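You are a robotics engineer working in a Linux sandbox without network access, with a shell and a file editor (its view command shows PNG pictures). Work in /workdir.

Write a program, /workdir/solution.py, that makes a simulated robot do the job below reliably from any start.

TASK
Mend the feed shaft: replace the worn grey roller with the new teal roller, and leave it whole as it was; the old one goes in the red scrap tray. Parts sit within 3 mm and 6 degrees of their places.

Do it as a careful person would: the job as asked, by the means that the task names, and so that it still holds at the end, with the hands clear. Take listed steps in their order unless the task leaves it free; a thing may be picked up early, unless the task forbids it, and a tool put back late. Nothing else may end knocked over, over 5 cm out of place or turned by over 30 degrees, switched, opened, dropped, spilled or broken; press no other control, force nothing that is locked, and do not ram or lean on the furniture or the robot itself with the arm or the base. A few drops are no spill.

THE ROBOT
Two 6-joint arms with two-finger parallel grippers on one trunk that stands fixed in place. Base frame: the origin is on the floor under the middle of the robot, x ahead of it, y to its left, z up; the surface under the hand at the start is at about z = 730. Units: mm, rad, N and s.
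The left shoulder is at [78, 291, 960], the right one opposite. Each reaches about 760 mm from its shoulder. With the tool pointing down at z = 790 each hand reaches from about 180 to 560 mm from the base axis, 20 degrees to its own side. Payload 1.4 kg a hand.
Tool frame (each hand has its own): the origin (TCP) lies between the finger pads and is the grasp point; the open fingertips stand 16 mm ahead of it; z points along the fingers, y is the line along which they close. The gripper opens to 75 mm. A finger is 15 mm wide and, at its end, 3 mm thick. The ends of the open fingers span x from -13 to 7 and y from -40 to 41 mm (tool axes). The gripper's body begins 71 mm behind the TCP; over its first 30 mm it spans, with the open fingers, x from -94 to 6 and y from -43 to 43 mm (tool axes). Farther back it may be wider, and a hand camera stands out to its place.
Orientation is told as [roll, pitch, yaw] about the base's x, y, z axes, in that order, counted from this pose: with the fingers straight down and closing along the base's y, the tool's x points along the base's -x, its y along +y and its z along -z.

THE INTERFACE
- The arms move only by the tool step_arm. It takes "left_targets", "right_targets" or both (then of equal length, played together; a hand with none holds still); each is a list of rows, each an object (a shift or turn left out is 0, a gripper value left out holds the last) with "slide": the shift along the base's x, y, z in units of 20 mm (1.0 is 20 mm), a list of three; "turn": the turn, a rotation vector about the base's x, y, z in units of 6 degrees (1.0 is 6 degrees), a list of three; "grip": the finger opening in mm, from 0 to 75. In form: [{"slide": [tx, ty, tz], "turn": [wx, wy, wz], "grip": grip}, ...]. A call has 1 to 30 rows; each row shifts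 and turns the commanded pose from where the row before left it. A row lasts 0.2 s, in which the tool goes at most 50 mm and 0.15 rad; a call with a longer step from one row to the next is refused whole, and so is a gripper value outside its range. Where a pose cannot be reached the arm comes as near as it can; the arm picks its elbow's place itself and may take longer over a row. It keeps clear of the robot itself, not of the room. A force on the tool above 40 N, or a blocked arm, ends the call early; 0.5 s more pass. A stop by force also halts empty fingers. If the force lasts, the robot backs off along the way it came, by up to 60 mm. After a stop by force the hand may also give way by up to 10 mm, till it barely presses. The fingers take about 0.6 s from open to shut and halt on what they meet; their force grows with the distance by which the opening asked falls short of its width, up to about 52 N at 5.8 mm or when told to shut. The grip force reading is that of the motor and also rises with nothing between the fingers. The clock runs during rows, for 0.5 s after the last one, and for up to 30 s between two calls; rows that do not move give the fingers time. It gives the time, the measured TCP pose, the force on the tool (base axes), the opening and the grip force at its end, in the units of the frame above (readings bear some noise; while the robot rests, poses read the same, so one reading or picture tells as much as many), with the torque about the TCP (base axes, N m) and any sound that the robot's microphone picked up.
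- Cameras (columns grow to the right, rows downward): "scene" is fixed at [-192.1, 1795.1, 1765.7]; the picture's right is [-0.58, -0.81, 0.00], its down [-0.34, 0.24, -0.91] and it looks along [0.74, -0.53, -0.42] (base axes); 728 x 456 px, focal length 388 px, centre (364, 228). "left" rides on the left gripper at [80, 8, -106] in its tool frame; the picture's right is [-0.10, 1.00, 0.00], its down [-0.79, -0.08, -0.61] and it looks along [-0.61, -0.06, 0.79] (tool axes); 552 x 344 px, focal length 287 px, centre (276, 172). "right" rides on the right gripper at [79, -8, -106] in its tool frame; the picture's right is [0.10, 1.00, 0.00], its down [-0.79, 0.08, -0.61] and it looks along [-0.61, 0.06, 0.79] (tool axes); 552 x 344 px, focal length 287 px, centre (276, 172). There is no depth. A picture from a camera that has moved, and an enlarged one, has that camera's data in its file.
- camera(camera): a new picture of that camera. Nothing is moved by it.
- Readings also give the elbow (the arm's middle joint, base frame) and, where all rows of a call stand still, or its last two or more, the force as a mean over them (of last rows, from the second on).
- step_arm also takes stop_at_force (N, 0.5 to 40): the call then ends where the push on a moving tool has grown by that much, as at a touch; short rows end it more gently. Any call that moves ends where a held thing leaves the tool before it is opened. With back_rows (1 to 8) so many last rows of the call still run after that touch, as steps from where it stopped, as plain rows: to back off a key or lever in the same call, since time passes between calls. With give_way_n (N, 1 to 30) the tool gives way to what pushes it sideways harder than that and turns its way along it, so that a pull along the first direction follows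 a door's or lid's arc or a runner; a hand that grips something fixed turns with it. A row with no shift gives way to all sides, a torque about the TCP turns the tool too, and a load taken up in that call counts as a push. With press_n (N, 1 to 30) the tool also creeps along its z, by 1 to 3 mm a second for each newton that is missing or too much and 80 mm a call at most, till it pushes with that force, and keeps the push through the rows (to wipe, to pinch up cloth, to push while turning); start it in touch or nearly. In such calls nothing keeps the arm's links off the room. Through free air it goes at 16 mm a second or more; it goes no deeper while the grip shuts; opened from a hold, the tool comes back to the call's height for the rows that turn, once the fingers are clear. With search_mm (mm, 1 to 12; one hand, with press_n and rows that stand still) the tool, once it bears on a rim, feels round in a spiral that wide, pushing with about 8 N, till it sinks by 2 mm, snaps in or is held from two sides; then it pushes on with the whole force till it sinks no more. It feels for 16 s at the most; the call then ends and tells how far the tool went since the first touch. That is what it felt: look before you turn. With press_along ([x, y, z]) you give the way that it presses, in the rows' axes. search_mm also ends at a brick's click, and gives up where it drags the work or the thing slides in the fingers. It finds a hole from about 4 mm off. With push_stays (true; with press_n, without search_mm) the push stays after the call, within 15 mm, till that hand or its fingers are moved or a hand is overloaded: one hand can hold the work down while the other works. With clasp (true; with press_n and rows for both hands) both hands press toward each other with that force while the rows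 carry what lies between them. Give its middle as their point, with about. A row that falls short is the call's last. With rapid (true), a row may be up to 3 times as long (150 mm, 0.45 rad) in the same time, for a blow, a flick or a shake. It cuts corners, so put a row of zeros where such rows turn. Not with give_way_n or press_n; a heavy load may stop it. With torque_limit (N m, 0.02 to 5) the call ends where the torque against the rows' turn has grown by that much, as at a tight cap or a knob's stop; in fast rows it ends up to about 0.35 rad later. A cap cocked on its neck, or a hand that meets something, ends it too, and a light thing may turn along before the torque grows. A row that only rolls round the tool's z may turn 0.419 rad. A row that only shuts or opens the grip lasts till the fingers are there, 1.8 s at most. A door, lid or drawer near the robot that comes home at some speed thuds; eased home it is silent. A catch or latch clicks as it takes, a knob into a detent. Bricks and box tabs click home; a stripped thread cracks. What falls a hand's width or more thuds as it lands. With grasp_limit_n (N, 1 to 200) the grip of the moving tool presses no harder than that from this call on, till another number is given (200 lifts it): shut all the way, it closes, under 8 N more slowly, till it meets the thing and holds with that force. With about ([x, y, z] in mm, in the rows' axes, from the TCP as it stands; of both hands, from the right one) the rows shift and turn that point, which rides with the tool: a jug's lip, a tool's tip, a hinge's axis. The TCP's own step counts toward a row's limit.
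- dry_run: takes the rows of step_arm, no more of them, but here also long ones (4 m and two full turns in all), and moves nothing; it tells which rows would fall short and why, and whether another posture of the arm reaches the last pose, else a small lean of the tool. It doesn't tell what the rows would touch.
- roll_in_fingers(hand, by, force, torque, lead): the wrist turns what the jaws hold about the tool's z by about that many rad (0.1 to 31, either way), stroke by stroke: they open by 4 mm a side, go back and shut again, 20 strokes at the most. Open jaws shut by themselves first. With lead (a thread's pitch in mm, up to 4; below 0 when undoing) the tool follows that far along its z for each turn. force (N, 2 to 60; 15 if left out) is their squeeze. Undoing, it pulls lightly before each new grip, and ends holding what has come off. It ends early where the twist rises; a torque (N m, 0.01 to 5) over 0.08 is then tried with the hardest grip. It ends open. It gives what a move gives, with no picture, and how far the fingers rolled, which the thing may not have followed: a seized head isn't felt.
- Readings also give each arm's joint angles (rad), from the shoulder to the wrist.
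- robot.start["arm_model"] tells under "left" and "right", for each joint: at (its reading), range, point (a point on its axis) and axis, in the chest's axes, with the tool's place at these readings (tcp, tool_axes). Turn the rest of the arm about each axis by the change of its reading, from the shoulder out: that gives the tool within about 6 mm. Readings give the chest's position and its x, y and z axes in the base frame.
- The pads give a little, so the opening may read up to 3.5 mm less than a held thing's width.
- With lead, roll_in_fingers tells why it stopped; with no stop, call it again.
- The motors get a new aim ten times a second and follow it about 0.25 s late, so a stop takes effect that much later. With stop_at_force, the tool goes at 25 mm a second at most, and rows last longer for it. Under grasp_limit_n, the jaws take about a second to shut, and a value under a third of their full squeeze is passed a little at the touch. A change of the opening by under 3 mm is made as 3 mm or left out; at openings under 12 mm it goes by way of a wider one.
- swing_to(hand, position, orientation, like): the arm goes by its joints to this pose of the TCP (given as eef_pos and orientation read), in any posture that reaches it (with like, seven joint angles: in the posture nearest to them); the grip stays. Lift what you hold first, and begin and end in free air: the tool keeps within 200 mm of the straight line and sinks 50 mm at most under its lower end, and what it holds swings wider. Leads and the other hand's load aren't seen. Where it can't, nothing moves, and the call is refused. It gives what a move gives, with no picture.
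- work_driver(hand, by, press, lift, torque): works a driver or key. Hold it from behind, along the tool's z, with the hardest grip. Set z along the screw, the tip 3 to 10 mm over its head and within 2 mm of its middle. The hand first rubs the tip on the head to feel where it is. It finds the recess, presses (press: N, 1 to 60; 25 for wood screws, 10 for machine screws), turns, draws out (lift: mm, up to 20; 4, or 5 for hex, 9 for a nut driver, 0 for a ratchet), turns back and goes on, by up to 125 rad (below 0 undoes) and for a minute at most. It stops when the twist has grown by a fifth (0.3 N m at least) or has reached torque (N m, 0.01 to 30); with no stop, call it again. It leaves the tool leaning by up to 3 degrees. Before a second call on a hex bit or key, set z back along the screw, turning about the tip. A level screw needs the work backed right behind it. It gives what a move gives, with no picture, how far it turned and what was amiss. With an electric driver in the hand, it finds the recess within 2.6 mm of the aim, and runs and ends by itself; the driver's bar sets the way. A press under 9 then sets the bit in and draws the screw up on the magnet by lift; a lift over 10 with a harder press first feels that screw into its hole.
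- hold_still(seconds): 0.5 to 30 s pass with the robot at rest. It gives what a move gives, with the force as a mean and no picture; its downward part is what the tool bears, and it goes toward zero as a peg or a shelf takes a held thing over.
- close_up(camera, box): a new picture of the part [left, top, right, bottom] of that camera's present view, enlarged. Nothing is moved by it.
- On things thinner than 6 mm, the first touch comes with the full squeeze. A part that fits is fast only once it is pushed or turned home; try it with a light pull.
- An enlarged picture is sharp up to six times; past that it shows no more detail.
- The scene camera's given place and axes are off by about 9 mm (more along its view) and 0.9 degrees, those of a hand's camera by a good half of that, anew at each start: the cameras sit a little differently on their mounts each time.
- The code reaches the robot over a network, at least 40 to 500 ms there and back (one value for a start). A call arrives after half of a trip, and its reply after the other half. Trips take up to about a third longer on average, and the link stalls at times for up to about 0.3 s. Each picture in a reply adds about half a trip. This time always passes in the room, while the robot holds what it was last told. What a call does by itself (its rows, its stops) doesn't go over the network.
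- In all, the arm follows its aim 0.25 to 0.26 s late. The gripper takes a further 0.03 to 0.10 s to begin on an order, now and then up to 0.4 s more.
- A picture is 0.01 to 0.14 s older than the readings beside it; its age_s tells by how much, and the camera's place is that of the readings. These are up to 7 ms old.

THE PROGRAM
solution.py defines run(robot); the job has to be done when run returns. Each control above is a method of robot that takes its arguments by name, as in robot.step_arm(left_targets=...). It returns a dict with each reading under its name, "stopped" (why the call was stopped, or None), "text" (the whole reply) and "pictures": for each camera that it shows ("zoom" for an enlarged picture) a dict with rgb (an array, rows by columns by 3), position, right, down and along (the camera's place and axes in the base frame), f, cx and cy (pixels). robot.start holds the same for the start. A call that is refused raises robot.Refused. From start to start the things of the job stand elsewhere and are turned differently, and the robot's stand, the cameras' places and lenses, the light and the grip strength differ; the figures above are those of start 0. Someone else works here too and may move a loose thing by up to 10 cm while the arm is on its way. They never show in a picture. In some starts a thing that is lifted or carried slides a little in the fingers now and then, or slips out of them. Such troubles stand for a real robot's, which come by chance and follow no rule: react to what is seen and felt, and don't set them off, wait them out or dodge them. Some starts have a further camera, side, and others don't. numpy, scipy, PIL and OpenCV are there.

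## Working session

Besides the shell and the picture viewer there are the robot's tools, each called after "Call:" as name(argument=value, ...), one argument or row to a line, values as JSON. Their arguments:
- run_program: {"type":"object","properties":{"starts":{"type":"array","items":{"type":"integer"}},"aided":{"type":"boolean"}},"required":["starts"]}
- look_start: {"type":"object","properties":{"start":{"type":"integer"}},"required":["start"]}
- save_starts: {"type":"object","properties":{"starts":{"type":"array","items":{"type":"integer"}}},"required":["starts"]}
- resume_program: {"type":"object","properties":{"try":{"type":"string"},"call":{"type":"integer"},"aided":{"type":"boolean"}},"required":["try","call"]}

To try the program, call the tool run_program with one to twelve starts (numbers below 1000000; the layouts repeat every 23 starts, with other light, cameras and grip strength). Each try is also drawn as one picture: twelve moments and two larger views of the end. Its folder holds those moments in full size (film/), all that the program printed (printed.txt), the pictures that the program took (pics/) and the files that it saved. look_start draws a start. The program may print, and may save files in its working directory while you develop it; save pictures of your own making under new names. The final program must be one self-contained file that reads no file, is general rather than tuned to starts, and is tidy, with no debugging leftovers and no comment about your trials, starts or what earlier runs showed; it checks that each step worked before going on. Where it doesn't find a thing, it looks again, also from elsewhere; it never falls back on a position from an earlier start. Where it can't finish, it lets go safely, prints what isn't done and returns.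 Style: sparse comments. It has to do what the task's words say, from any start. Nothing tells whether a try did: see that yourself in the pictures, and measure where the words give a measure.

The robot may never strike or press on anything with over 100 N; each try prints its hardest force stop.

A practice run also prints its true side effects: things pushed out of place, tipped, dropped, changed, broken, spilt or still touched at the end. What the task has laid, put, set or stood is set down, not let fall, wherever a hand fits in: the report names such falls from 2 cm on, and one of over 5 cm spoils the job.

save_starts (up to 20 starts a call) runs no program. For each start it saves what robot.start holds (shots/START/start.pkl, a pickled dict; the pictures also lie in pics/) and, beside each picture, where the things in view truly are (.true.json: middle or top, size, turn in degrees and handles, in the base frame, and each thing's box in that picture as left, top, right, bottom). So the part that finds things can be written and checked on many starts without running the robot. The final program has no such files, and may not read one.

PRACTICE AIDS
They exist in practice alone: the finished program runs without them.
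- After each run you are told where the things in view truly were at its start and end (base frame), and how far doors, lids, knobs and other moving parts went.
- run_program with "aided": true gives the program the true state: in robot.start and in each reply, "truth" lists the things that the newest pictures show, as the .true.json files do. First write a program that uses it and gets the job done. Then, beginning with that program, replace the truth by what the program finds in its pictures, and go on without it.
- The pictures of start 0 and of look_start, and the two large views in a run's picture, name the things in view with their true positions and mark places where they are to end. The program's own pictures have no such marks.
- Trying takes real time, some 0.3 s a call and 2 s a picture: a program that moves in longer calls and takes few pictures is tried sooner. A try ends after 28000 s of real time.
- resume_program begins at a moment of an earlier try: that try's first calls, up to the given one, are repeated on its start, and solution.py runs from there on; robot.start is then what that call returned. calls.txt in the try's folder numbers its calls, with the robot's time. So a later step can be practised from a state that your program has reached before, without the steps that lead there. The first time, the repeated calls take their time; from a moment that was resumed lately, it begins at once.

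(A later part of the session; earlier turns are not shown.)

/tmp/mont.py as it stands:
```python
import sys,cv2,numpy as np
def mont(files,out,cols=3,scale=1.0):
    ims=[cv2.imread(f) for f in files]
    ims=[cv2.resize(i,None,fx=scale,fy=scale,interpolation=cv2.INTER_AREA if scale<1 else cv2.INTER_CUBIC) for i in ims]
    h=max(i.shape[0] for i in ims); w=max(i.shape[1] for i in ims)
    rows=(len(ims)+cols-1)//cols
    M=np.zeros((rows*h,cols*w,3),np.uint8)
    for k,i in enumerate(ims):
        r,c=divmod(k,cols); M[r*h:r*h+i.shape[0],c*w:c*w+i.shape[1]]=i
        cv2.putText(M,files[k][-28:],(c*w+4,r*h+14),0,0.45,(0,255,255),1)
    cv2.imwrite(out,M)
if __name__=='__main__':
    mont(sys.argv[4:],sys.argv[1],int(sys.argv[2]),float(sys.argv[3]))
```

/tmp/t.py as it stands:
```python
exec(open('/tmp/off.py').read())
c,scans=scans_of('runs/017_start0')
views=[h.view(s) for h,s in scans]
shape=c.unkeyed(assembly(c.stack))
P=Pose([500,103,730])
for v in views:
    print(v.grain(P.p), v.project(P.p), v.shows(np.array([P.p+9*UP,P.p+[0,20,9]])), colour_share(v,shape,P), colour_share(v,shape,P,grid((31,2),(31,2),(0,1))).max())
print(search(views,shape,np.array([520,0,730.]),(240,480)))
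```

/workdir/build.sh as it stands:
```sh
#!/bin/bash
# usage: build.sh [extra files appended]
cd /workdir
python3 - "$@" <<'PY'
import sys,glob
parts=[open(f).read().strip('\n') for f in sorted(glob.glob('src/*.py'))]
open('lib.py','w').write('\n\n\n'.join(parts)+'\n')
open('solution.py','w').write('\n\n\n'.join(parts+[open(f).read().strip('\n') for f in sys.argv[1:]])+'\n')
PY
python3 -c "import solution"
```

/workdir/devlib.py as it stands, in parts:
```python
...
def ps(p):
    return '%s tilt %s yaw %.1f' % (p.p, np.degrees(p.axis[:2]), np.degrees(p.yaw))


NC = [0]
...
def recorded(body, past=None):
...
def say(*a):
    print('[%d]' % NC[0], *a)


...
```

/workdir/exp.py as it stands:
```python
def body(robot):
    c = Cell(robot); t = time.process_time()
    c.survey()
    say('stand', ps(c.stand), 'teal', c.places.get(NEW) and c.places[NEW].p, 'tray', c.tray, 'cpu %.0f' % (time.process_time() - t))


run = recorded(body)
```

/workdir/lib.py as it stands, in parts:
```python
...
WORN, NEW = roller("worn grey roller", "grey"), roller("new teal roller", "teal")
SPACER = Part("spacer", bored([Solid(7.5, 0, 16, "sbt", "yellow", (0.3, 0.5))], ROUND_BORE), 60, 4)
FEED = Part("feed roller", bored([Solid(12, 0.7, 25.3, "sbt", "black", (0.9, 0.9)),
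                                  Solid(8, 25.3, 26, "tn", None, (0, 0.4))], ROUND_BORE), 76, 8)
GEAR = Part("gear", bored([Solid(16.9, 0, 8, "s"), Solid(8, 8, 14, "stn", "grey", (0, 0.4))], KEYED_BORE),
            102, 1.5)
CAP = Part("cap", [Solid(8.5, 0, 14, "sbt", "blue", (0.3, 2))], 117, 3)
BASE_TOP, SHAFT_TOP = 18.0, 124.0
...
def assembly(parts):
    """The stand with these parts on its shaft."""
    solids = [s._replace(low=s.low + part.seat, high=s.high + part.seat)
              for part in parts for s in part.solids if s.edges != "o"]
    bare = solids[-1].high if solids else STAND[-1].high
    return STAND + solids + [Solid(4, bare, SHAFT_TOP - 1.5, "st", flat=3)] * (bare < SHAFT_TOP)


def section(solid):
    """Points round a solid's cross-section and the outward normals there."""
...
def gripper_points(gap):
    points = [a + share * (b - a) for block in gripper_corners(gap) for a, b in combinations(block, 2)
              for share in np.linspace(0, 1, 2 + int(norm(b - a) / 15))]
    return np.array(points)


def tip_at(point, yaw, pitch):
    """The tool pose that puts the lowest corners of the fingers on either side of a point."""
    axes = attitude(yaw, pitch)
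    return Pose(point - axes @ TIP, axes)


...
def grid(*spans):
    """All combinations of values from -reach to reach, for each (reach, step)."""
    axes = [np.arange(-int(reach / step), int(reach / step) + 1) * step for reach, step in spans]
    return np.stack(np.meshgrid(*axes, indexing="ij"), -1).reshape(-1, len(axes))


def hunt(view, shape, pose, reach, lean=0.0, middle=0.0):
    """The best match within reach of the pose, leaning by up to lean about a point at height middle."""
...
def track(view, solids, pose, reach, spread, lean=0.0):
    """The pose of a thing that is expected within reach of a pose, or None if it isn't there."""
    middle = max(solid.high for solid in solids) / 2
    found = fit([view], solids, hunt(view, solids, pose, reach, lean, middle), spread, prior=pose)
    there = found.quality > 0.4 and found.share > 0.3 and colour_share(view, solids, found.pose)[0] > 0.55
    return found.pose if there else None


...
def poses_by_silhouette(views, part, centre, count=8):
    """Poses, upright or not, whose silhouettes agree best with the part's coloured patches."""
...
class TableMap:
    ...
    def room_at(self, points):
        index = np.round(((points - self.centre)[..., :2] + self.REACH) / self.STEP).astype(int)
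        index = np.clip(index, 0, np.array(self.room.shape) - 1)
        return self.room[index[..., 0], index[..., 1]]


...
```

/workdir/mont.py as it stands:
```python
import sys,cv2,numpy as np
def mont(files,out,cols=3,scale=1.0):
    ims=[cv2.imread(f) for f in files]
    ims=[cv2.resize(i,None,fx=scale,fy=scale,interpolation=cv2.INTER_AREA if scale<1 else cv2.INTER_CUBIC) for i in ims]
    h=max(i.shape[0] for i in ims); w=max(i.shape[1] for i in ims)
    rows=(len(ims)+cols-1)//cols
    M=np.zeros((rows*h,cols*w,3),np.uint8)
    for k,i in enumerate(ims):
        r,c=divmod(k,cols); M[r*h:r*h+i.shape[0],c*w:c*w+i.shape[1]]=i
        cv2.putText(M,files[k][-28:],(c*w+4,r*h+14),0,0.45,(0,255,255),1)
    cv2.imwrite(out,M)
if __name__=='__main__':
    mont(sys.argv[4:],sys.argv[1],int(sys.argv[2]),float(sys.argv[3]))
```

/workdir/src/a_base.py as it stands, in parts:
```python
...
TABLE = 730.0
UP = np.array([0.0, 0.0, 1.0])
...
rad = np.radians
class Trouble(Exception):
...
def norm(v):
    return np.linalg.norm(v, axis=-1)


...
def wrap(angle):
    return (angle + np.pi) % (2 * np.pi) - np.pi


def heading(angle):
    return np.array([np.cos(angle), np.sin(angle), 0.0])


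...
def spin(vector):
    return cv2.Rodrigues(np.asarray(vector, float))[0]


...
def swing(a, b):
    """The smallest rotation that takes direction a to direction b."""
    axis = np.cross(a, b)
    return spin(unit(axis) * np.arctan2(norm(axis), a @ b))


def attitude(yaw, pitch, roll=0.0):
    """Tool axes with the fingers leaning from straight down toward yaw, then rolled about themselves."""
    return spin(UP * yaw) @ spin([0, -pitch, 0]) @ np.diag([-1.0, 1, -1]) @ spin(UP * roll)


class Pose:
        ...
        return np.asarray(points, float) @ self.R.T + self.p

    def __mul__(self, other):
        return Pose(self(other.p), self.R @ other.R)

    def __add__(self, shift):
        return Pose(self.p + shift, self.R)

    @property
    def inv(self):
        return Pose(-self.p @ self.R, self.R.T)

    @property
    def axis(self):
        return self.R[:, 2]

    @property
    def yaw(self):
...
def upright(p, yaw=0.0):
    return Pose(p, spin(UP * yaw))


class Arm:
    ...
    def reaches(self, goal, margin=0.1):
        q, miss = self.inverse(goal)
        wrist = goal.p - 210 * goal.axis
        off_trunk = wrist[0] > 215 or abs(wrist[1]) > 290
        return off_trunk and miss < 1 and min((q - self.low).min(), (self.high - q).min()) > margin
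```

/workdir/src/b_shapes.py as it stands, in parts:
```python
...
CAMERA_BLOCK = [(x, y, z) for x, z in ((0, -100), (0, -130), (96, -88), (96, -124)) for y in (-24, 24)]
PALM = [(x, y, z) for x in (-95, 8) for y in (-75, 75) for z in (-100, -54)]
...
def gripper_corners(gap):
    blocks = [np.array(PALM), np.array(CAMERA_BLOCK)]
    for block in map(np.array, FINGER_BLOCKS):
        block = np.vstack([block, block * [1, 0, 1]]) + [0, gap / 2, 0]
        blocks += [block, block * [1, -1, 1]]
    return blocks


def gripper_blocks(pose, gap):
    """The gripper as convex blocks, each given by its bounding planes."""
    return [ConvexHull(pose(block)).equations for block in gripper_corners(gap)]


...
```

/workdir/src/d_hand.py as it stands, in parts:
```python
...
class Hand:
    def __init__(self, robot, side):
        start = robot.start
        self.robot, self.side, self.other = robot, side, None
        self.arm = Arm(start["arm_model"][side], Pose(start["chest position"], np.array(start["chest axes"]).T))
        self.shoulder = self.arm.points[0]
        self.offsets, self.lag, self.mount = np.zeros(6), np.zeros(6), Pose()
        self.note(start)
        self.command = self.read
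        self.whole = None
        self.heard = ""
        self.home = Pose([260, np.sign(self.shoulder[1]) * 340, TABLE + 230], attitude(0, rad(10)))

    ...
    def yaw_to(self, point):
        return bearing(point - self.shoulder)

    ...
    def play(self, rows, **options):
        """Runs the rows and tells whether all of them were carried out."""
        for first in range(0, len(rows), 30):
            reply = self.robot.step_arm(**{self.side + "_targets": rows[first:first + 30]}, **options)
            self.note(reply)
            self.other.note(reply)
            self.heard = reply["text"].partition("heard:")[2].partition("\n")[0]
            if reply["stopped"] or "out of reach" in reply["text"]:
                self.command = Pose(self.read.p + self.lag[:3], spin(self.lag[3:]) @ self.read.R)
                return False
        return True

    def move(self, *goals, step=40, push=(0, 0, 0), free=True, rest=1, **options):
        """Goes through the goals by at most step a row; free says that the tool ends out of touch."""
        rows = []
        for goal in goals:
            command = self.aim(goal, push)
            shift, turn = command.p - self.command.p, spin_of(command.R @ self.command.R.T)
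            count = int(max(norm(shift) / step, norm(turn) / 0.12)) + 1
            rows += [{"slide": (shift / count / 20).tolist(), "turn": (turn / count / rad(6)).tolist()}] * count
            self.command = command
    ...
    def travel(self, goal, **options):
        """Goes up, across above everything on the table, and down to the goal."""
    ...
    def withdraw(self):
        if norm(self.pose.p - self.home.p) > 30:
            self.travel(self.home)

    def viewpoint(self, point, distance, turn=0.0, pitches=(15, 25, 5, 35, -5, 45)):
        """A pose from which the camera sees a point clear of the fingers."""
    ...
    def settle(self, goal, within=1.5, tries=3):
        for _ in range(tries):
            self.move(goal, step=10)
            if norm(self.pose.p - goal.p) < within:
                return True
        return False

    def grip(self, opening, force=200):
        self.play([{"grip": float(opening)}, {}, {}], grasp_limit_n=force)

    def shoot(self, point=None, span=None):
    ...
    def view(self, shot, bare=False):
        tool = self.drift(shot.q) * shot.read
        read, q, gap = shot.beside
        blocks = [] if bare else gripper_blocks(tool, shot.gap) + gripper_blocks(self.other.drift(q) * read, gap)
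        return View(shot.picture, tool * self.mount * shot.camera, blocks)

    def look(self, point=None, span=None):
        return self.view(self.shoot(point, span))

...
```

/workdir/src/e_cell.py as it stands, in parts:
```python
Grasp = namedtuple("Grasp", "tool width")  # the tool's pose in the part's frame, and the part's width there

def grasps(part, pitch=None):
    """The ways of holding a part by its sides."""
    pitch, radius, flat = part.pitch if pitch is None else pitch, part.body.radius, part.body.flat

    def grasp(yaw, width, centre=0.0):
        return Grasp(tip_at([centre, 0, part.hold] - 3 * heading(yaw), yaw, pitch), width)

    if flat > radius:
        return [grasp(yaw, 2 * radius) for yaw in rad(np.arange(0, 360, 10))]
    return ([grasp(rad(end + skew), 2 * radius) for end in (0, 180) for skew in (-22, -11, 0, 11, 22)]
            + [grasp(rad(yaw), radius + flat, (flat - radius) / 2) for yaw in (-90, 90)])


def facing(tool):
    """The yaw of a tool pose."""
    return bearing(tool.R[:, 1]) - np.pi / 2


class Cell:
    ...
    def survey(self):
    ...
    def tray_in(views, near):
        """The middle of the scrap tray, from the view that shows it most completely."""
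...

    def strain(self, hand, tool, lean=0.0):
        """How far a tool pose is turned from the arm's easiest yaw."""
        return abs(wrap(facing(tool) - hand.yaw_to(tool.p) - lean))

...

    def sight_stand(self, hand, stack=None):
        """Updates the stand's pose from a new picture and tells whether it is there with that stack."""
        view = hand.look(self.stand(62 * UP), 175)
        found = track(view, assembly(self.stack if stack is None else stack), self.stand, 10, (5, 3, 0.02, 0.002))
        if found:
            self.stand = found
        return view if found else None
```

```bash
cd /workdir && python3 - <<'E'
import re
s=open('src/b_shapes.py').read()
s=s.replace("blocks = [np.array(PALM), np.array(CAMERA_BLOCK)]","blocks = [np.array(CAMERA_BLOCK), np.array(PALM)]")
s=s.replace('"""The gripper as convex blocks, each given by its bounding planes."""','"""The gripper as convex blocks, its camera first, each given by its bounding planes."""')
open('src/b_shapes.py','w').write(s)
s=open('src/d_hand.py').read()
s=s.replace("gripper_blocks(tool, shot.gap) + gripper","gripper_blocks(tool, shot.gap)[1:] + gripper")
open('src/d_hand.py','w').write(s)
E
./build.sh devlib.py exp.py; time python3 /tmp/t.py
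```

```text
1.6635601839208243 [269.93 171.77] [ True  True] [0.5] 0.9566614
1.5546175151875523 [285.35  78.1 ] [ True  True] [0.5] 0.98955375
1.504403363478304 [191.95  93.9 ] [ True  True] [0.44] 0.93939394
1.82430989899632 [384.11 200.31] [False False] [0.] 0.6666667
1.8644519763381229 [363.27 120.39] [ True  True] [0.84] 0.76166457
1.3911293841458976 [513.79  78.29] [ True  True] [0.67] 0.977904
[array([522.06,  93.22, 730.  ]), array([489.62,  92.02, 730.  ]), array([684.53, 216.8 , 730.  ]), array([604.95, 110.93, 730.  ])]
real	0m10.750s
user	0m10.583s
sys	0m0.364s
```

Call:
run_program(
  starts=[0,2],
  aided=true,
)

```text
start 0: the program ran to its end; ended at 74 s after 36 calls; force stops 0; side effects: none; picture: runs/018_start0/film.png
truly, at the start (base frame, mm): feed shaft stand middle [500.0, 103.0, 792.0], turned -129.0 degrees; new teal roller middle [428.0, -133.0, 754.0], turned -110.0 degrees; shaft spacer middle [500.0, 103.0, 798.0], turned -129.0 degrees; feed roller middle [500.0, 103.0, 819.0], turned -129.0 degrees; drive gear middle [500.0, 103.0, 839.0], turned -129.0 degrees; retaining cap middle [500.0, 103.0, 854.0], turned -129.0 degrees; worn grey roller middle [503.0, 101.0, 775.0], turned -129.0 degrees; scrap top [490.0, 319.0, 734.0], turned -73.0 degrees; roller board middle [407.0, -167.0, 734.0], turned -85.0 degrees; red scrap tray middle [490.0, 319.0, 746.0], turned -73.0 degrees
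truly, at the end (base frame, mm): feed shaft stand middle [500.0, 103.0, 792.0], turned -129.0 degrees; bronze bush middle [500.0, 103.0, 755.0], turned -129.0 degrees; shaft spacer middle [500.0, 103.0, 798.0], turned -129.0 degrees; feed roller middle [500.0, 103.0, 819.0], turned -129.0 degrees; drive gear middle [500.0, 103.0, 839.0], turned -129.0 degrees; retaining cap middle [500.0, 103.0, 854.0], turned -129.0 degrees; worn grey roller middle [503.0, 101.0, 775.0], turned -129.0 degrees; scrap top [490.0, 319.0, 734.0], turned -73.0 degrees; roller board middle [407.0, -167.0, 734.0], turned -85.0 degrees; feed shaft leaflet middle [722.0, 88.0, 863.0], turned -94.0 degrees; red scrap tray middle [490.0, 319.0, 746.0], turned -73.0 degrees
[36] stand [497.06 108.26 730.  ] tilt [0. 0.] yaw 140.7 teal [ 421.1  -128.44  739.  ] tray [484.62 325.54 734.  ] cpu 44

start 2: the program ran to its end; ended at 72 s after 32 calls; force stops 0; side effects: none; picture: runs/018_start2/film.png
truly, at the start (base frame, mm): feed shaft stand middle [419.0, -61.0, 792.0], turned -51.0 degrees; new teal roller middle [602.0, -52.0, 754.0], turned 120.0 degrees; shaft spacer middle [419.0, -61.0, 798.0], turned -51.0 degrees; feed roller middle [419.0, -61.0, 819.0], turned -51.0 degrees; drive gear middle [419.0, -61.0, 839.0], turned -51.0 degrees; retaining cap middle [419.0, -61.0, 854.0], turned -51.0 degrees; worn grey roller middle [422.0, -58.0, 775.0], turned -51.0 degrees; scrap top [302.0, 103.0, 734.0], turned -43.0 degrees; red scrap tray middle [302.0, 103.0, 746.0], turned -43.0 degrees; roller board middle [614.0, -139.0, 734.0], turned -32.0 degrees; feed shaft leaflet middle [674.0, 176.0, 863.0], turned -47.0 degrees
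truly, at the end (base frame, mm): feed shaft stand middle [419.0, -61.0, 792.0], turned -51.0 degrees; bronze bush middle [419.0, -61.0, 755.0], turned -51.0 degrees; new teal roller middle [602.0, -52.0, 754.0], turned 120.0 degrees; shaft spacer middle [419.0, -61.0, 798.0], turned -51.0 degrees; feed roller middle [419.0, -61.0, 819.0], turned -51.0 degrees; drive gear middle [419.0, -61.0, 839.0], turned -51.0 degrees; retaining cap middle [419.0, -61.0, 854.0], turned -51.0 degrees; worn grey roller middle [422.0, -58.0, 775.0], turned -51.0 degrees; scrap top [302.0, 103.0, 734.0], turned -43.0 degrees; red scrap tray middle [302.0, 103.0, 746.0], turned -43.0 degrees; roller board middle [614.0, -139.0, 734.0], turned -32.0 degrees; school goods board middle [375.0, 304.0, 569.0], turned -45.0 degrees; feed shaft leaflet middle [674.0, 176.0, 863.0], turned -47.0 degrees
[32] stand [410.02 -64.95 730.  ] tilt [0. 0.] yaw -140.8 teal [588.92 -60.   739.  ] tray [294.55 104.06 734.  ] cpu 38
```

```bash
cd /workdir && python3 - <<'E'
s=open('src/a_base.py').read()
open('src/a_base.py','w').write(s)

s=open('src/d_hand.py').read()
s=s.replace('''        self.whole = None
''','''        self.whole = self.load = self.held = None
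''')
s=s.replace('''            self.heard = reply["text"].partition("heard:")[2].partition("\\n")[0]
            if reply["stopped"] or "out of reach" in reply["text"]:
                self.command = Pose(self.read.p + self.lag[:3], spin(self.lag[3:]) @ self.read.R)
                return False
        return True
''','''            self.heard = reply["text"].partition("heard:")[2].partition("\\n")[0]
            done = not reply["stopped"] and "out of reach" not in reply["text"]
            if not done:
                self.rebase()
            if self.load and self.gap < min(self.load.length, 2 * self.load.body.radius) - 6:
                raise Trouble(f"the {self.load.name} slipped out of the {self.side} hand")
            if not done:
                return False
        return True

    def rebase(self):
        self.command = Pose(self.read.p + self.lag[:3], spin(self.lag[3:]) @ self.read.R)
''')
s=s.replace('''        self.play([{"grip": float(opening)}, {}, {}], grasp_limit_n=force)
''','''        self.load = None
        self.play([{"grip": float(opening)}, {}, {}], grasp_limit_n=force)

    def close_on(self, part, place, width):
        self.grip(0)
        if not width - 5.5 < self.gap < width + 2:
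            self.grip(min(width + 20, 75))
            raise Trouble(f"the fingers missed the {part.name}")
        held = self.pose.inv * place
        self.load, self.held = part, held

    def carrying(self, place):
        """The tool pose that brings the load to a place."""
        return place * self.held.inv

    def touch_down(self, goal, depths=(0, 2, 4, 6)):
        """Lowers the tool to the goal and on till the load bears on something."""
        self.move(goal + 5 * UP, step=4)
        idle = self.force[2]
        for depth in depths:
            self.move(goal - depth * UP, step=2, free=False)
            if self.force[2] - idle > 4:
                return True
        return False
''')
open('src/d_hand.py','w').write(s)

s=open('src/e_cell.py').read()
i=s.index('    def strain(')
s=s[:i]+'''    def sight_stand(self, hand, stack=None):
        """Updates the stand's pose from a new picture, which it returns."""
        view = hand.look(self.stand(62 * UP), 175)
        found = track(view, assembly(self.stack if stack is None else stack), self.stand, 10, (5, 3, 0.02, 0.002))
        if not found:
            raise Trouble("the shaft isn't where it was")
        self.stand = found
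        return view

    def seat(self, part, height=None):
        return self.stand * Pose(UP * (part.seat if height is None else height))

    @staticmethod
    def strain(hand, tool, lean=0.0):
        """How far a tool pose is turned from the arm's easiest yaw."""
        return abs(wrap(facing(tool) - hand.yaw_to(tool.p) - lean))

    def fits(self, hand, tool, gap, part, mapped=True):
        """Whether the hand can come down to a pose without touching anything but the part."""
        points = tool(gripper_points(round(gap)))
        height = points[:, 2] - TABLE
        apart = norm((points - self.stand.p)[:, :2])
        hit = (height < 0.5) | (apart < 36) & (height < 150) | (apart < 55) & (height < 28)
        for other, place in self.places.items():
            if other is not part:
                hit |= (norm((points - place.p)[:, :2]) < other.body.radius + 8) & (height < other.length + 16)
        if mapped:
            hit |= (self.table.room_at(points) < 4) & (height < 38)
        return (not hit.any() and self.strain(hand, tool) < rad(75) and hand.arm.reaches(tool)
                and hand.arm.reaches(tool + 150 * UP, 0.03))

    def spots(self, part):
        """Free places on the table beside and before the stand, the handiest first."""
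        spots = self.stand.p + grid((260, 12), (320, 12), (0, 1))
        spots[:, 2] = TABLE
        room, apart = self.table.room_at(spots), norm(spots - self.stand.p)
        good = (room > part.body.radius + 16) & (apart > 88) & (spots[:, 0] < self.stand.p[0] + 40)
        for other, place in self.places.items():
            if other is not part:
                good &= norm((spots - place.p)[:, :2]) > 56
        if self.tray is not None:
            good &= norm((spots - self.tray)[:, :2]) > 95
        cost = apart - 3 * np.minimum(room, 55) + 0.3 * np.abs(norm((spots - self.left.shoulder)[:, :2]) - 450)
        return spots[good][np.argsort(cost[good])]

    def turns(self, hand, point, held):
        """Upright poses at a point for a part that sits thus in the hand, the easiest first."""
        yaw = hand.yaw_to(point) - facing(Pose(R=swing(held.axis, UP) @ np.eye(3)) if False else held.inv)
        return [upright(point, yaw + rad(turn)) for turn in sorted(range(-60, 61, 15), key=abs)]

    def shaft_grasps(self, part, hands):
        """The hands and grasps that suit a part on the shaft, the easiest first."""
        options = []
        for hand, grasp in product(hands, grasps(part)):
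            lean = -np.sign(hand.shoulder[1]) * rad(10)
            options.append((self.strain(hand, self.seat(part) * grasp.tool, lean) + grasp.skew, hand, grasp))
        for strain, hand, grasp in sorted(options, key=lambda option: option[0]):
            tools = [self.seat(part, height) * grasp.tool for height in (part.seat, SHAFT_TOP + 30)]
            tools.append(tools[0] + -50 * heading(facing(tools[0])))
            if strain < rad(50) and all(hand.arm.reaches(tool) for tool in tools):
                yield hand, grasp

    def lookout(self, hand, tools, gap):
        """A pose from which the other hand sees the shaft's tip from the side, clear of this one at these poses."""
        taken = KDTree(np.vstack([tool(gripper_points(round(gap))) for tool in tools]))
        for spread, back, pitch in product((75, 65, 85, 55, 45), (170, 200, 140), (28, 40, 15)):
            yaw = facing(tools[0]) + np.sign(hand.shoulder[1]) * rad(spread)
            pose = Pose(self.stand.p + (180 - 2 * pitch) * UP - back * heading(yaw), attitude(yaw, rad(pitch)))
            if taken.query(pose(gripper_points(75)))[0].min() > 25 and hand.other.arm.reaches(pose):
                return pose
        raise Trouble("the second camera can't get a view of the shaft")
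'''
s=s.replace("facing(Pose(R=swing(held.axis, UP) @ np.eye(3)) if False else held.inv)","facing(held.inv)")
s=s.replace('''Grasp = namedtuple("Grasp", "tool width")  # the tool's pose in the part's frame, and the part's width there''',
'''# the tool's pose in the part's frame, the part's width there, and a penalty for being off square
Grasp = namedtuple("Grasp", "tool width skew")''')
s=s.replace('''    def grasp(yaw, width, centre=0.0):
        return Grasp(tip_at([centre, 0, part.hold] - 3 * heading(yaw), yaw, pitch), width)
''','''    def grasp(yaw, width, centre=0.0, skew=0.0):
        return Grasp(tip_at([centre, 0, part.hold] - 3 * heading(yaw), yaw, pitch), width, skew)
''')
s=s.replace("grasp(rad(end + skew), 2 * radius) for end","grasp(rad(end + skew), 2 * radius, skew=rad(abs(skew)) / 4) for end")
s=s.replace("for end in (0, 180) for skew in (-22, -11, 0, 11, 22)]","\n             for end in (0, 180) for skew in (-22, -11, 0, 11, 22)]").replace("/ 4) \n","/ 4)\n")
open('src/e_cell.py','w').write(s)
E
cat > src/f_job.py <<'E'
OPENING = 20  # how much wider than a part the fingers open


class Job(Cell):
    def see_load(self, hand):
        """Measures how the load sits in the fingers."""
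        part, place = hand.load, hand.pose * hand.held
        view = hand.look(place(UP * part.length / 2), 70)
        found = track(view, part.solids, place, 9, (2, 3, 0.08, 0.03), 0.12)
        if found:
            hand.held = hand.pose.inv * found
        return bool(found)

    def sight(self, hand, part, place):
        """The pose of a loose part that should be near a place, or None."""
        view = hand.look(place(UP * part.length / 2), 100)
        found = track(view, part.solids, place, 22, (8, 1, 0.02, 0.1 if part.body.flat < part.body.radius else 0.002))
        return found

    def inspect(self, hand, part, point):
        """The pose of a part that lies near a point in any way, from two views."""
        views = []
        hand.other.withdraw()
        for turn in (-25, 25):
            pose = hand.viewpoint(point, 230, rad(turn))
            if pose is None:
                return None
            hand.travel(pose)
            views.append(hand.look(point, 130))
        best = (0.45, None)
        for pose in poses_by_silhouette(views, part, point):
            found = fit(views, part.solids, pose, (4, 4, 0.2, 0.3))
            quality = np.mean([fit([view], part.solids, found.pose, (2, 2, 0.02, 0.02)).quality for view in views])
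            best = max(best, (quality, found.pose), key=lambda item: item[0])
        return best[1]

    def pick(self, hand, part, grasp):
        hand.other.withdraw()
        hand.grip(grasp.width + OPENING)
        hand.travel(self.places[part] * grasp.tool + 45 * UP)
        place = self.sight(hand, part, self.places[part])
        if place is None:
            raise Trouble(f"the {part.name} isn't where it was")
        tool = place * grasp.tool
        hand.move(tool + 25 * UP, tool, step=12)
        hand.settle(tool, 1.0, 2)
        hand.close_on(part, place, grasp.width)
        del self.places[part]
        hand.move(tool + 40 * UP, step=12)
        self.see_load(hand)

    def set_down(self, hand, place):
        part, opening = hand.load, hand.gap + OPENING
        hand.travel(hand.carrying(place) + 22 * UP)
        self.see_load(hand)
        hand.touch_down(hand.carrying(place))
        self.places[part] = place
        hand.grip(opening)
        hand.move(hand.pose + 48 * UP, step=15)
        found = self.sight(hand, part, place)
        if found is None:
            raise Trouble(f"the {part.name} doesn't stand where it was put")
        self.places[part] = found

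    def parking(self, hand, part, held, gap):
        for spot in self.spots(part)[:150]:
            for place in self.turns(hand, spot, held):
                if self.fits(hand, place * held.inv, gap + OPENING, part):
                    return place
        raise Trouble(f"there is no room for the {part.name}")

    def hold_stand(self, hand):
        """Brings the shut fingertips onto the stand's foot and returns their pose."""
        yaw = hand.yaw_to(self.stand.p)
        way, axes = heading(yaw), attitude(yaw, rad(55), rad(-90))
        tool = Pose(self.stand.p + (BASE_TOP + 2) * UP - 19 * way - 16 * axes[:, 2], axes)
        hand.grip(0)
        hand.travel(tool + (90 * UP - 60 * way))
        hand.move(tool + (10 * UP - 15 * way), step=20)
        hand.settle(tool + 3 * UP)
        for force in (5, 15):
            hand.move(tool, push=-force * UP, step=5, free=False)
        return tool

    def free_stand(self, hand, tool):
        way = heading(hand.yaw_to(self.stand.p))
        hand.move(tool + 3 * UP, step=5)
        hand.move(tool + (10 * UP - 15 * way), tool + (90 * UP - 90 * way))
        hand.grip(75)
        hand.withdraw()

    def pull_cap(self, hand, holding):
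        tool = hand.pose
        for force in range(4, 56, 3):
            if force % 9 == 4 and hand.other.force[2] < 28:
                hand.other.move(holding, push=-(24 + force / 2) * UP, step=5, free=False)
            hand.move(tool + force / 6 * UP, push=force * UP, step=3, free=False, rest=2)
            if hand.pose.p[2] - tool.p[2] > 12:
                return
        raise Trouble("the cap doesn't come off")

    def take_off(self, part):
        """Lifts the topmost part off the shaft with the left hand."""
        hand, grasp = next(self.shaft_grasps(part, [self.left]))
        hand.other.withdraw()
        hand.grip(grasp.width + OPENING)
        tool = self.seat(part) * grasp.tool
        hand.travel(tool + -50 * heading(facing(tool)))
        self.sight_stand(hand)
        holding = self.hold_stand(hand.other) if part is CAP else None
        if holding:
            self.sight_stand(hand)
        tool = self.seat(part) * grasp.tool
        hand.move(tool, step=15)
        hand.settle(tool, 1.0, 2)
        hand.close_on(part, self.seat(part), grasp.width)
        if holding:
            self.pull_cap(hand, holding)
        hand.move(hand.carrying(self.seat(part, SHAFT_TOP + 22)), step=8)
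        self.stack.pop()
        if holding:
            self.free_stand(hand.other, holding)
        return hand

    def scrap(self, hand):
        hand.travel(hand.viewpoint(self.tray, 380))
        tray = self.tray_in([hand.look()], self.tray)
        self.tray = self.tray if tray is None else tray
        for place in self.turns(hand, self.tray, hand.held):
            if self.fits(hand, hand.carrying(place), hand.gap + OPENING, WORN, mapped=False):
                return self.set_down(hand, place)
        raise Trouble("the tray is out of reach")

    def relay(self, part):
        """Sets a part down where a hand can take it in a way that suits the shaft."""
        source = self.places[part]
        firsts = [(hand, grasp) for pitch in (36, 45, 25, 52) for hand in self.hands for grasp in grasps(part, rad(pitch))]
        firsts = [(hand, grasp) for hand, grasp in firsts
                  if self.fits(hand, source * grasp.tool, grasp.width + OPENING, part, mapped=False)]
        firsts.sort(key=lambda first: self.strain(first[0], source * first[1].tool) + first[1].skew)
        seconds = list(self.shaft_grasps(part, self.hands))[:4]
        for spot in self.spots(part)[:150:2]:
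            options = []
            for (rank, (hand, grasp)), (taker, hold) in product(enumerate(firsts[:12]), seconds):
                for place in self.turns(hand, spot, grasp.tool.inv):
                    cost = max(self.strain(hand, place * grasp.tool), self.strain(taker, place * hold.tool))
                    options.append((cost + 0.03 * rank, hand, grasp, taker, hold, place))
            for _, hand, grasp, taker, hold, place in sorted(options, key=lambda option: option[0])[:15]:
                if all(self.fits(h, place * g.tool, g.width + OPENING, part) for h, g in ((hand, grasp), (taker, hold))):
                    self.pick(hand, part, grasp)
                    return self.set_down(hand, place)
        raise Trouble(f"the {part.name} can't be brought to the shaft")

    def fetch(self, part):
        """Picks a part up in a way that suits the shaft."""
        for _ in range(3):
            for hand, grasp in self.shaft_grasps(part, self.hands if part is NEW else [self.left]):
                tool = self.places[part] * grasp.tool
                if self.strain(hand, tool) < rad(62) and self.fits(hand, tool, grasp.width + OPENING, part, False):
                    self.pick(hand, part, grasp)
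                    return hand
            self.relay(part)
        raise Trouble(f"the {part.name} can't be brought to the shaft")

    def gauge(self, hand):
        """The load's pose in the stand's frame, as both cameras see it."""
        part, place = hand.load, hand.pose * hand.held
        hull = ConvexHull(place(np.vstack([section(part.body)[0][::10] + z * UP for z in (0, part.length)]))).equations
        views = [hand.look(self.stand(100 * UP), 150), hand.other.look(self.stand(75 * UP), 175)]
        for view in views:
            view.blocks.append(hull)
            shape = assembly(self.stack)
            found = fit([view], shape, hunt(view, shape, self.stand, 6), (2, 1, 0.004, 0.002), prior=self.stand)
            if found.quality < 0.3:
                raise Trouble("the shaft isn't where it was")
            view.blocks.pop()
            view.camera = self.stand * found.pose.inv * view.camera
        start = hunt(views[0], part.solids, place, 5)
        found = fit(views, part.solids, start, (2, 2, 0.04, 0.03), (8, 6, 4, 3, 2.5), prior=place)
        hand.held = hand.pose.inv * found.pose
        return self.stand.inv * found.pose

    def put_on(self, hand):
        part = hand.load
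        tools = [hand.carrying(self.seat(part, height)) for height in (SHAFT_TOP + 20, SHAFT_TOP, part.seat)]
        hand.travel(tools[0])
        hand.other.grip(75)
        hand.other.travel(self.lookout(hand, tools, hand.gap + OPENING))
        self.sight_stand(hand.other)
        self.see_load(hand)
        hand.move(hand.carrying(self.seat(part, SHAFT_TOP + 7)), step=8)
        self.thread(hand)

    def thread(self, hand):
        part = hand.load
        for _ in range(6):
            off = self.gauge(hand)
            if norm(off.p[:2]) < 0.6 and off.p[2] < SHAFT_TOP + 4.5:
                break
            hand.move(hand.carrying(self.seat(part, SHAFT_TOP + 2.5)), step=3)
        hand.move(hand.carrying(self.seat(part, SHAFT_TOP - 6)), step=1.5, free=False)
        off = self.gauge(hand)
        if off.p[2] > SHAFT_TOP - 4:
            raise Trouble(f"the {part.name} doesn't go onto the shaft")
        if part is not CAP:
            hand.move(hand.carrying(self.seat(part)) + 8 * UP, step=5, free=False)
            hand.touch_down(hand.carrying(self.seat(part)))
        self.stack.append(part)
        hand.grip(hand.gap + OPENING)
        hand.move(hand.pose + (3 * UP - 50 * heading(facing(hand.pose))), step=15)
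        self.sight_stand(hand)
E
cat >> devlib.py <<'E'


def show(x):
    if isinstance(x, Pose): return '<' + ps(x) + '>'
    if isinstance(x, Hand): return x.side[0].upper()
    if isinstance(x, Part): return x.name.split()[-2 if 'roller' in x.name else -1]
    if isinstance(x, Grasp): return 'G(yaw %.0f pitch %.0f)' % (np.degrees(facing(x.tool)), np.degrees(np.arccos(-x.tool.axis[2])))
    if isinstance(x, (View, list, tuple)): return type(x).__name__
    return str(x)


FITS = []


def trace(cls, *names, enter=False):
    for name in names:
        def wrapped(s, *a, _f=getattr(cls, name), _n=name, **k):
            if enter: say(_n, *map(show, a))
            n = len(FITS); r = _f(s, *a, **k)
            h = next((x for x in (s,) + a if isinstance(x, Hand)), None)
            if not enter: say('  ', _n, show(r), 'q', np.array([f[3].quality for f in FITS[n:]][-4:]), *(['F', h.force.round(0), 'gap', h.gap] if h else []))
            return r
        setattr(cls, name, wrapped)


_fit = fit


def fit(views, shape, *a, **k):
    r = _fit(views, shape, *a, **k); FITS.append((NC[0], [(v, v.camera, list(v.blocks)) for v in views], shape, r)); return r
E
cat > exp.py <<'E'
trace(Job, 'pick', 'set_down', 'take_off', 'scrap', 'relay', 'put_on', enter=True)
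trace(Job, 'see_load', 'sight', 'inspect', 'sight_stand', 'gauge', 'pull_cap', 'hold_stand')
trace(Hand, 'touch_down', 'close_on')


def body(robot):
    c = Job(robot)
    c.survey(); say(ps(c.stand), c.places[NEW].p, c.tray)
    c.places[NEW] = c.inspect(c.right, NEW, c.places[NEW](15 * UP))
    while c.stack:
        part = c.stack[-1]
        hand = c.take_off(part)
        if part is WORN: c.scrap(hand)
        else: c.set_down(hand, c.parking(hand, part, hand.held, hand.gap))
    for part in (NEW, SPACER, FEED, GEAR, CAP):
        c.put_on(c.fetch(part))


run = recorded(body, ('runs/018_start0', 36))
E
./build.sh devlib.py exp.py
```

```text
(no output)
```

Call:
resume_program(
  try="runs/018_start0",
  call=36,
  aided=true,
)

```text
start 0: the program crashed; ended at 173 s after 33 calls; force stops 0; side effects: fs cap is still touched; picture: runs/019_start0/film.png
truly, at the start (base frame, mm): feed shaft stand middle [500.0, 103.0, 792.0], turned -129.0 degrees; new teal roller middle [428.0, -133.0, 754.0], turned -110.0 degrees; shaft spacer middle [500.0, 103.0, 798.0], turned -129.0 degrees; feed roller middle [500.0, 103.0, 819.0], turned -129.0 degrees; drive gear middle [500.0, 103.0, 839.0], turned -129.0 degrees; retaining cap middle [500.0, 103.0, 854.0], turned -129.0 degrees; worn grey roller middle [503.0, 101.0, 775.0], turned -129.0 degrees; scrap top [490.0, 319.0, 734.0], turned -73.0 degrees; roller board middle [407.0, -167.0, 734.0], turned -85.0 degrees; red scrap tray middle [490.0, 319.0, 746.0], turned -73.0 degrees
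truly, at the end (base frame, mm): feed shaft stand middle [500.0, 103.0, 792.0], turned -128.0 degrees; bronze bush middle [500.0, 103.0, 755.0], turned -128.0 degrees; new teal roller middle [428.0, -133.0, 754.0], turned -110.0 degrees; shaft spacer middle [500.0, 103.0, 798.0], turned -128.0 degrees; feed roller middle [500.0, 103.0, 819.0], turned -128.0 degrees; drive gear middle [500.0, 103.0, 839.0], turned -128.0 degrees; retaining cap middle [431.0, 46.0, 740.0], turned -74.0 degrees; worn grey roller middle [503.0, 101.0, 775.0], turned -128.0 degrees; scrap top [490.0, 319.0, 734.0], turned -73.0 degrees; roller board middle [407.0, -167.0, 734.0], turned -85.0 degrees; red scrap tray middle [490.0, 319.0, 746.0], turned -73.0 degrees; feed shaft leaflet middle [722.0, 88.0, 863.0], turned -94.0 degrees
==== live from 36
[36] [497.06 108.26 730.  ] tilt [0. 0.] yaw 140.7 [ 421.1  -128.44  739.  ] [484.62 325.54 734.  ]
[40]    inspect <[ 421.23 -130.29  735.07] tilt [0.84 0.8 ] yaw 160.2> q [0.11 0.17 0.16 0.2 ] F [-2. -0.  1.] gap 75.0
[40] take_off cap
[44]    sight_stand View q [0.85] F [0. 0. 2.] gap 37.0
[51]    hold_stand <[474.24  86.32 758.79] tilt [34.32 32.01] yaw -47.0> q [] F [-3. -2. 12.] gap 0.0
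[52]    sight_stand View q [0.8] F [-2.  0.  2.] gap 37.0
[55]    close_on None q [] F [-4.  1.  0.] gap 15.8
  ! 61 None ['heard: pop']
[61]    pull_cap None q [] F [-0.  1. -2.] gap 15.8
[66] set_down L <[426.19  48.43 730.  ] tilt [0. 0.] yaw -164.3>
[68]    see_load True q [0.84] F [-1.  0.  3.] gap 15.8
Traceback (most recent call last):
  File "solution.py", line 1271, in run
    body(spy)
    ~~~~^^^^^
  File "solution.py", line 1330, in body
    else: c.set_down(hand, c.parking(hand, part, hand.held, hand.gap))
          ~~~~~~~~~~^^^^^^^^^^^^^^^^^^^^^^^^^^^^^^^^^^^^^^^^^^^^^^^^^^
  File "solution.py", line 1303, in wrapped
    n = len(FITS); r = _f(s, *a, **k)
                       ~~^^^^^^^^^^^^
  File "solution.py", line 1033, in set_down
    hand.touch_down(hand.carrying(place))
    ~~~~~~~~~~~~~~~^^^^^^^^^^^^^^^^^^^^^^
  File "solution.py", line 1303, in wrapped
    n = len(FITS); r = _f(s, *a, **k)
                       ~~^^^^^^^^^^^^
  File "solution.py", line 735, in touch_down
    self.move(goal - depth * UP, step=2, free=False)
              ~~~~~^~~~~~~~~~~~
TypeError: unsupported operand type(s) for -: 'Pose' and 'float'
```

```bash
cd /workdir && cut -c1-100 runs/019_start0/calls.txt | sed -n '1,3p;36,40p;64,70p'; python3 - <<'E'
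s=open('src/a_base.py').read()
s=s.replace('''    @property
    def inv(self):''','''    def __sub__(self, shift):
        return Pose(self.p - shift, self.R)

    @property
    def inv(self):''')
open('src/a_base.py','w').write(s)
s=open('src/f_job.py').read()
s=s.replace("tool + -50","tool - 50")
open('src/f_job.py','w').write(s)
s=open('src/e_cell.py').read()
s=s.replace("tools[0] + -50","tools[0] - 50")
open('src/e_cell.py','w').write(s)
E
sed -i "s#('runs/018_start0', 36)#('runs/019_start0', 69)#" exp.py; ./build.sh devlib.py exp.py
```

```text
1 2.9 s step_arm
2 4.3 s step_arm
3 4.4 s camera
36 74.4 s close_up
37 107.6 s step_arm
38 107.8 s close_up
39 111.0 s step_arm
40 111.1 s close_up
64 159.2 s step_arm
65 160.8 s step_arm
66 166.3 s step_arm
67 169.7 s step_arm
68 169.8 s close_up
69 173.2 s step_arm
```

Call:
resume_program(
  try="runs/019_start0",
  call=69,
  aided=true,
)

```text
start 0: the program crashed; ended at 328 s after 73 calls; force stops 0; side effects: none; picture: runs/020_start0/film.png
truly, at the start (base frame, mm): feed shaft stand middle [500.0, 103.0, 792.0], turned -129.0 degrees; new teal roller middle [428.0, -133.0, 754.0], turned -110.0 degrees; shaft spacer middle [500.0, 103.0, 798.0], turned -129.0 degrees; feed roller middle [500.0, 103.0, 819.0], turned -129.0 degrees; drive gear middle [500.0, 103.0, 839.0], turned -129.0 degrees; retaining cap middle [500.0, 103.0, 854.0], turned -129.0 degrees; worn grey roller middle [503.0, 101.0, 775.0], turned -129.0 degrees; scrap top [490.0, 319.0, 734.0], turned -73.0 degrees; roller board middle [407.0, -167.0, 734.0], turned -85.0 degrees; red scrap tray middle [490.0, 319.0, 746.0], turned -73.0 degrees
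truly, at the end (base frame, mm): feed shaft stand middle [493.0, 108.0, 792.0], turned -130.0 degrees; bronze bush middle [494.0, 108.0, 755.0], turned -130.0 degrees; new teal roller middle [428.0, -133.0, 754.0], turned -110.0 degrees; shaft spacer middle [540.0, 210.0, 738.0], turned -115.0 degrees; feed roller middle [418.0, 140.0, 743.0], turned -123.0 degrees; drive gear middle [465.0, 187.0, 737.0], turned -161.0 degrees; retaining cap middle [431.0, 46.0, 737.0], turned -74.0 degrees; worn grey roller middle [531.0, 319.0, 749.0], turned -87.0 degrees; scrap top [519.0, 320.0, 734.0], turned -74.0 degrees; red scrap tray middle [519.0, 320.0, 746.0], turned -74.0 degrees; roller board middle [407.0, -167.0, 734.0], turned -85.0 degrees; feed shaft leaflet middle [722.0, 88.0, 863.0], turned -94.0 degrees; red paper section middle [620.0, 383.0, 442.0], turned 0.0 degrees; left paper board middle [640.0, 340.0, 429.0], turned 0.0 degrees; green paper section middle [620.0, 459.0, 442.0], turned 0.0 degrees
1]    close_on None q [] F [0. 1. 2.] gap 32.2
[82] set_down L <[462.09 191.27 730.  ] tilt [0. 0.] yaw 109.9>
[84]    see_load True q [0.81] F [ 1. -0.  2.] gap 32.2
[87]    touch_down True q [] F [-3.  1.  5.] gap 32.2
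[90]    sight <[461.72 191.6  730.06] tilt [-0.    0.09] yaw 109.9> q [0.84] F [ 1. -1. -2.] gap 52.2
[90] take_off feed
[93]    sight_stand View q [0.79] F [-0. -0.  2.] gap 44.2
[97]    close_on None q [] F [ 1. -0.  3.] gap 22.7
[98] set_down L <[413.81 143.61 730.  ] tilt [0. 0.] yaw 146.1>
[100]    see_load True q [0.8] F [-1.  1.  1.] gap 22.7
[103]    touch_down True q [] F [-4.  2.  9.] gap 22.7
[106]    sight <[415.   143.97 730.16] tilt [ 0.46 -0.34] yaw 146.1> q [0.78] F [ 1. -0. -3.] gap 42.7
[106] take_off spacer
[109]    sight_stand View q [0.82] F [-3.  0.  2.] gap 34.7
[113]    close_on None q [] F [-2.  0.  1.] gap 13.4
[114] set_down L <[534.3  216.29 730.  ] tilt [0. 0.] yaw 159.9>
[116]    see_load True q [0.78] F [-2.  1.  2.] gap 13.4
[121]    touch_down True q [] F [-4.  1.  8.] gap 13.4
[124]    sight <[537.23 216.37 730.01] tilt [-0.17 -0.2 ] yaw 159.9> q [0.87] F [ 1.  0. -2.] gap 33.4
[124] take_off grey
[127]    sight_stand View q [0.83] F [ 1. -1.  2.] gap 56.5
[131]    close_on None q [] F [ 2. -0.  2.] gap 34.7
[132] scrap L
[134] set_down L <[485.3  323.98 734.  ] tilt [0. 0.] yaw -176.7>
[136]    see_load True q [0.47] F [-1.  0.  2.] gap 34.2
[139]    touch_down True q [] F [-4. -1. 15.] gap 34.2
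[142]    sight None q [0.39] F [ 1.  0. -3.] gap 54.2
Traceback (most recent call last):
  File "solution.py", line 1274, in run
    body(spy)
    ~~~~^^^^^
  File "solution.py", line 1332, in body
    if part is WORN: c.scrap(hand)
                     ~~~~~~~^^^^^^
  File "solution.py", line 1306, in wrapped
    n = len(FITS); r = _f(s, *a, **k)
                       ~~^^^^^^^^^^^^
  File "solution.py", line 1111, in scrap
    return self.set_down(hand, place)
           ~~~~~~~~~~~~~^^^^^^^^^^^^^
  File "solution.py", line 1306, in wrapped
    n = len(FITS); r = _f(s, *a, **k)
                       ~~^^^^^^^^^^^^
  File "solution.py", line 1042, in set_down
    raise Trouble(f"the {part.name} doesn't stand where it was put")
<run_path>.Trouble: the worn grey roller doesn't stand where it was put
```

```bash
cd /workdir && cat > /tmp/tr.py <<'E'
import pickle,sys,numpy as np
log=pickle.load(open(sys.argv[1]+'/rec.pkl','rb'))
last={}
for i,(n,kw,r) in enumerate(log):
    for t in r.get('truth',[]):
        if 'centre' not in t or not any(w in t['name'] for w in sys.argv[2:]): continue
        v=(t['centre'],t['yaw'],t['tilt'])
        if last.get(t['name'])!=v: print(i,n,t['name'][-12:],*v); last[t['name']]=v
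E
python3 /tmp/tr.py runs/020_start0 stand tray grey; python3 mont.py v/a.png 3 0.8 $(ls runs/020_start0/pics/*.png | tail -5)
```

```text
0 start  shaft stand [500.0, 103.0, 792.0] -129.0 0
0 start  grey roller [503.0, 101.0, 775.0] -129.0 0
0 start d scrap tray [490.0, 319.0, 746.0] -73.0 0
61 step_arm  shaft stand [500.0, 103.0, 792.0] -128.0 0
61 step_arm  grey roller [503.0, 101.0, 775.0] -128.0 0
97 step_arm  grey roller [503.0, 101.0, 775.0] -128.0 1
98 step_arm  grey roller [503.0, 101.0, 775.0] -128.0 0
113 step_arm  grey roller [503.0, 101.0, 775.0] -129.0 0
132 step_arm  shaft stand [493.0, 108.0, 792.0] -130.0 0
132 step_arm  grey roller [501.0, 103.0, 872.0] -130.0 2
133 step_arm  grey roller [371.0, 312.0, 926.0] -88.0 22
135 step_arm  grey roller [496.0, 319.0, 761.0] -87.0 1
137 step_arm  grey roller [521.0, 320.0, 751.0] -87.0 12
137 step_arm d scrap tray [512.0, 320.0, 746.0] -73.0 0
138 step_arm  grey roller [527.0, 320.0, 751.0] -87.0 13
138 step_arm d scrap tray [518.0, 320.0, 746.0] -73.0 0
139 step_arm  grey roller [528.0, 320.0, 751.0] -87.0 13
139 step_arm d scrap tray [520.0, 320.0, 746.0] -73.0 0
140 step_arm  grey roller [532.0, 319.0, 749.0] -87.0 0
141 step_arm  grey roller [531.0, 319.0, 749.0] -87.0 0
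141 step_arm d scrap tray [519.0, 320.0, 746.0] -74.0 0
```

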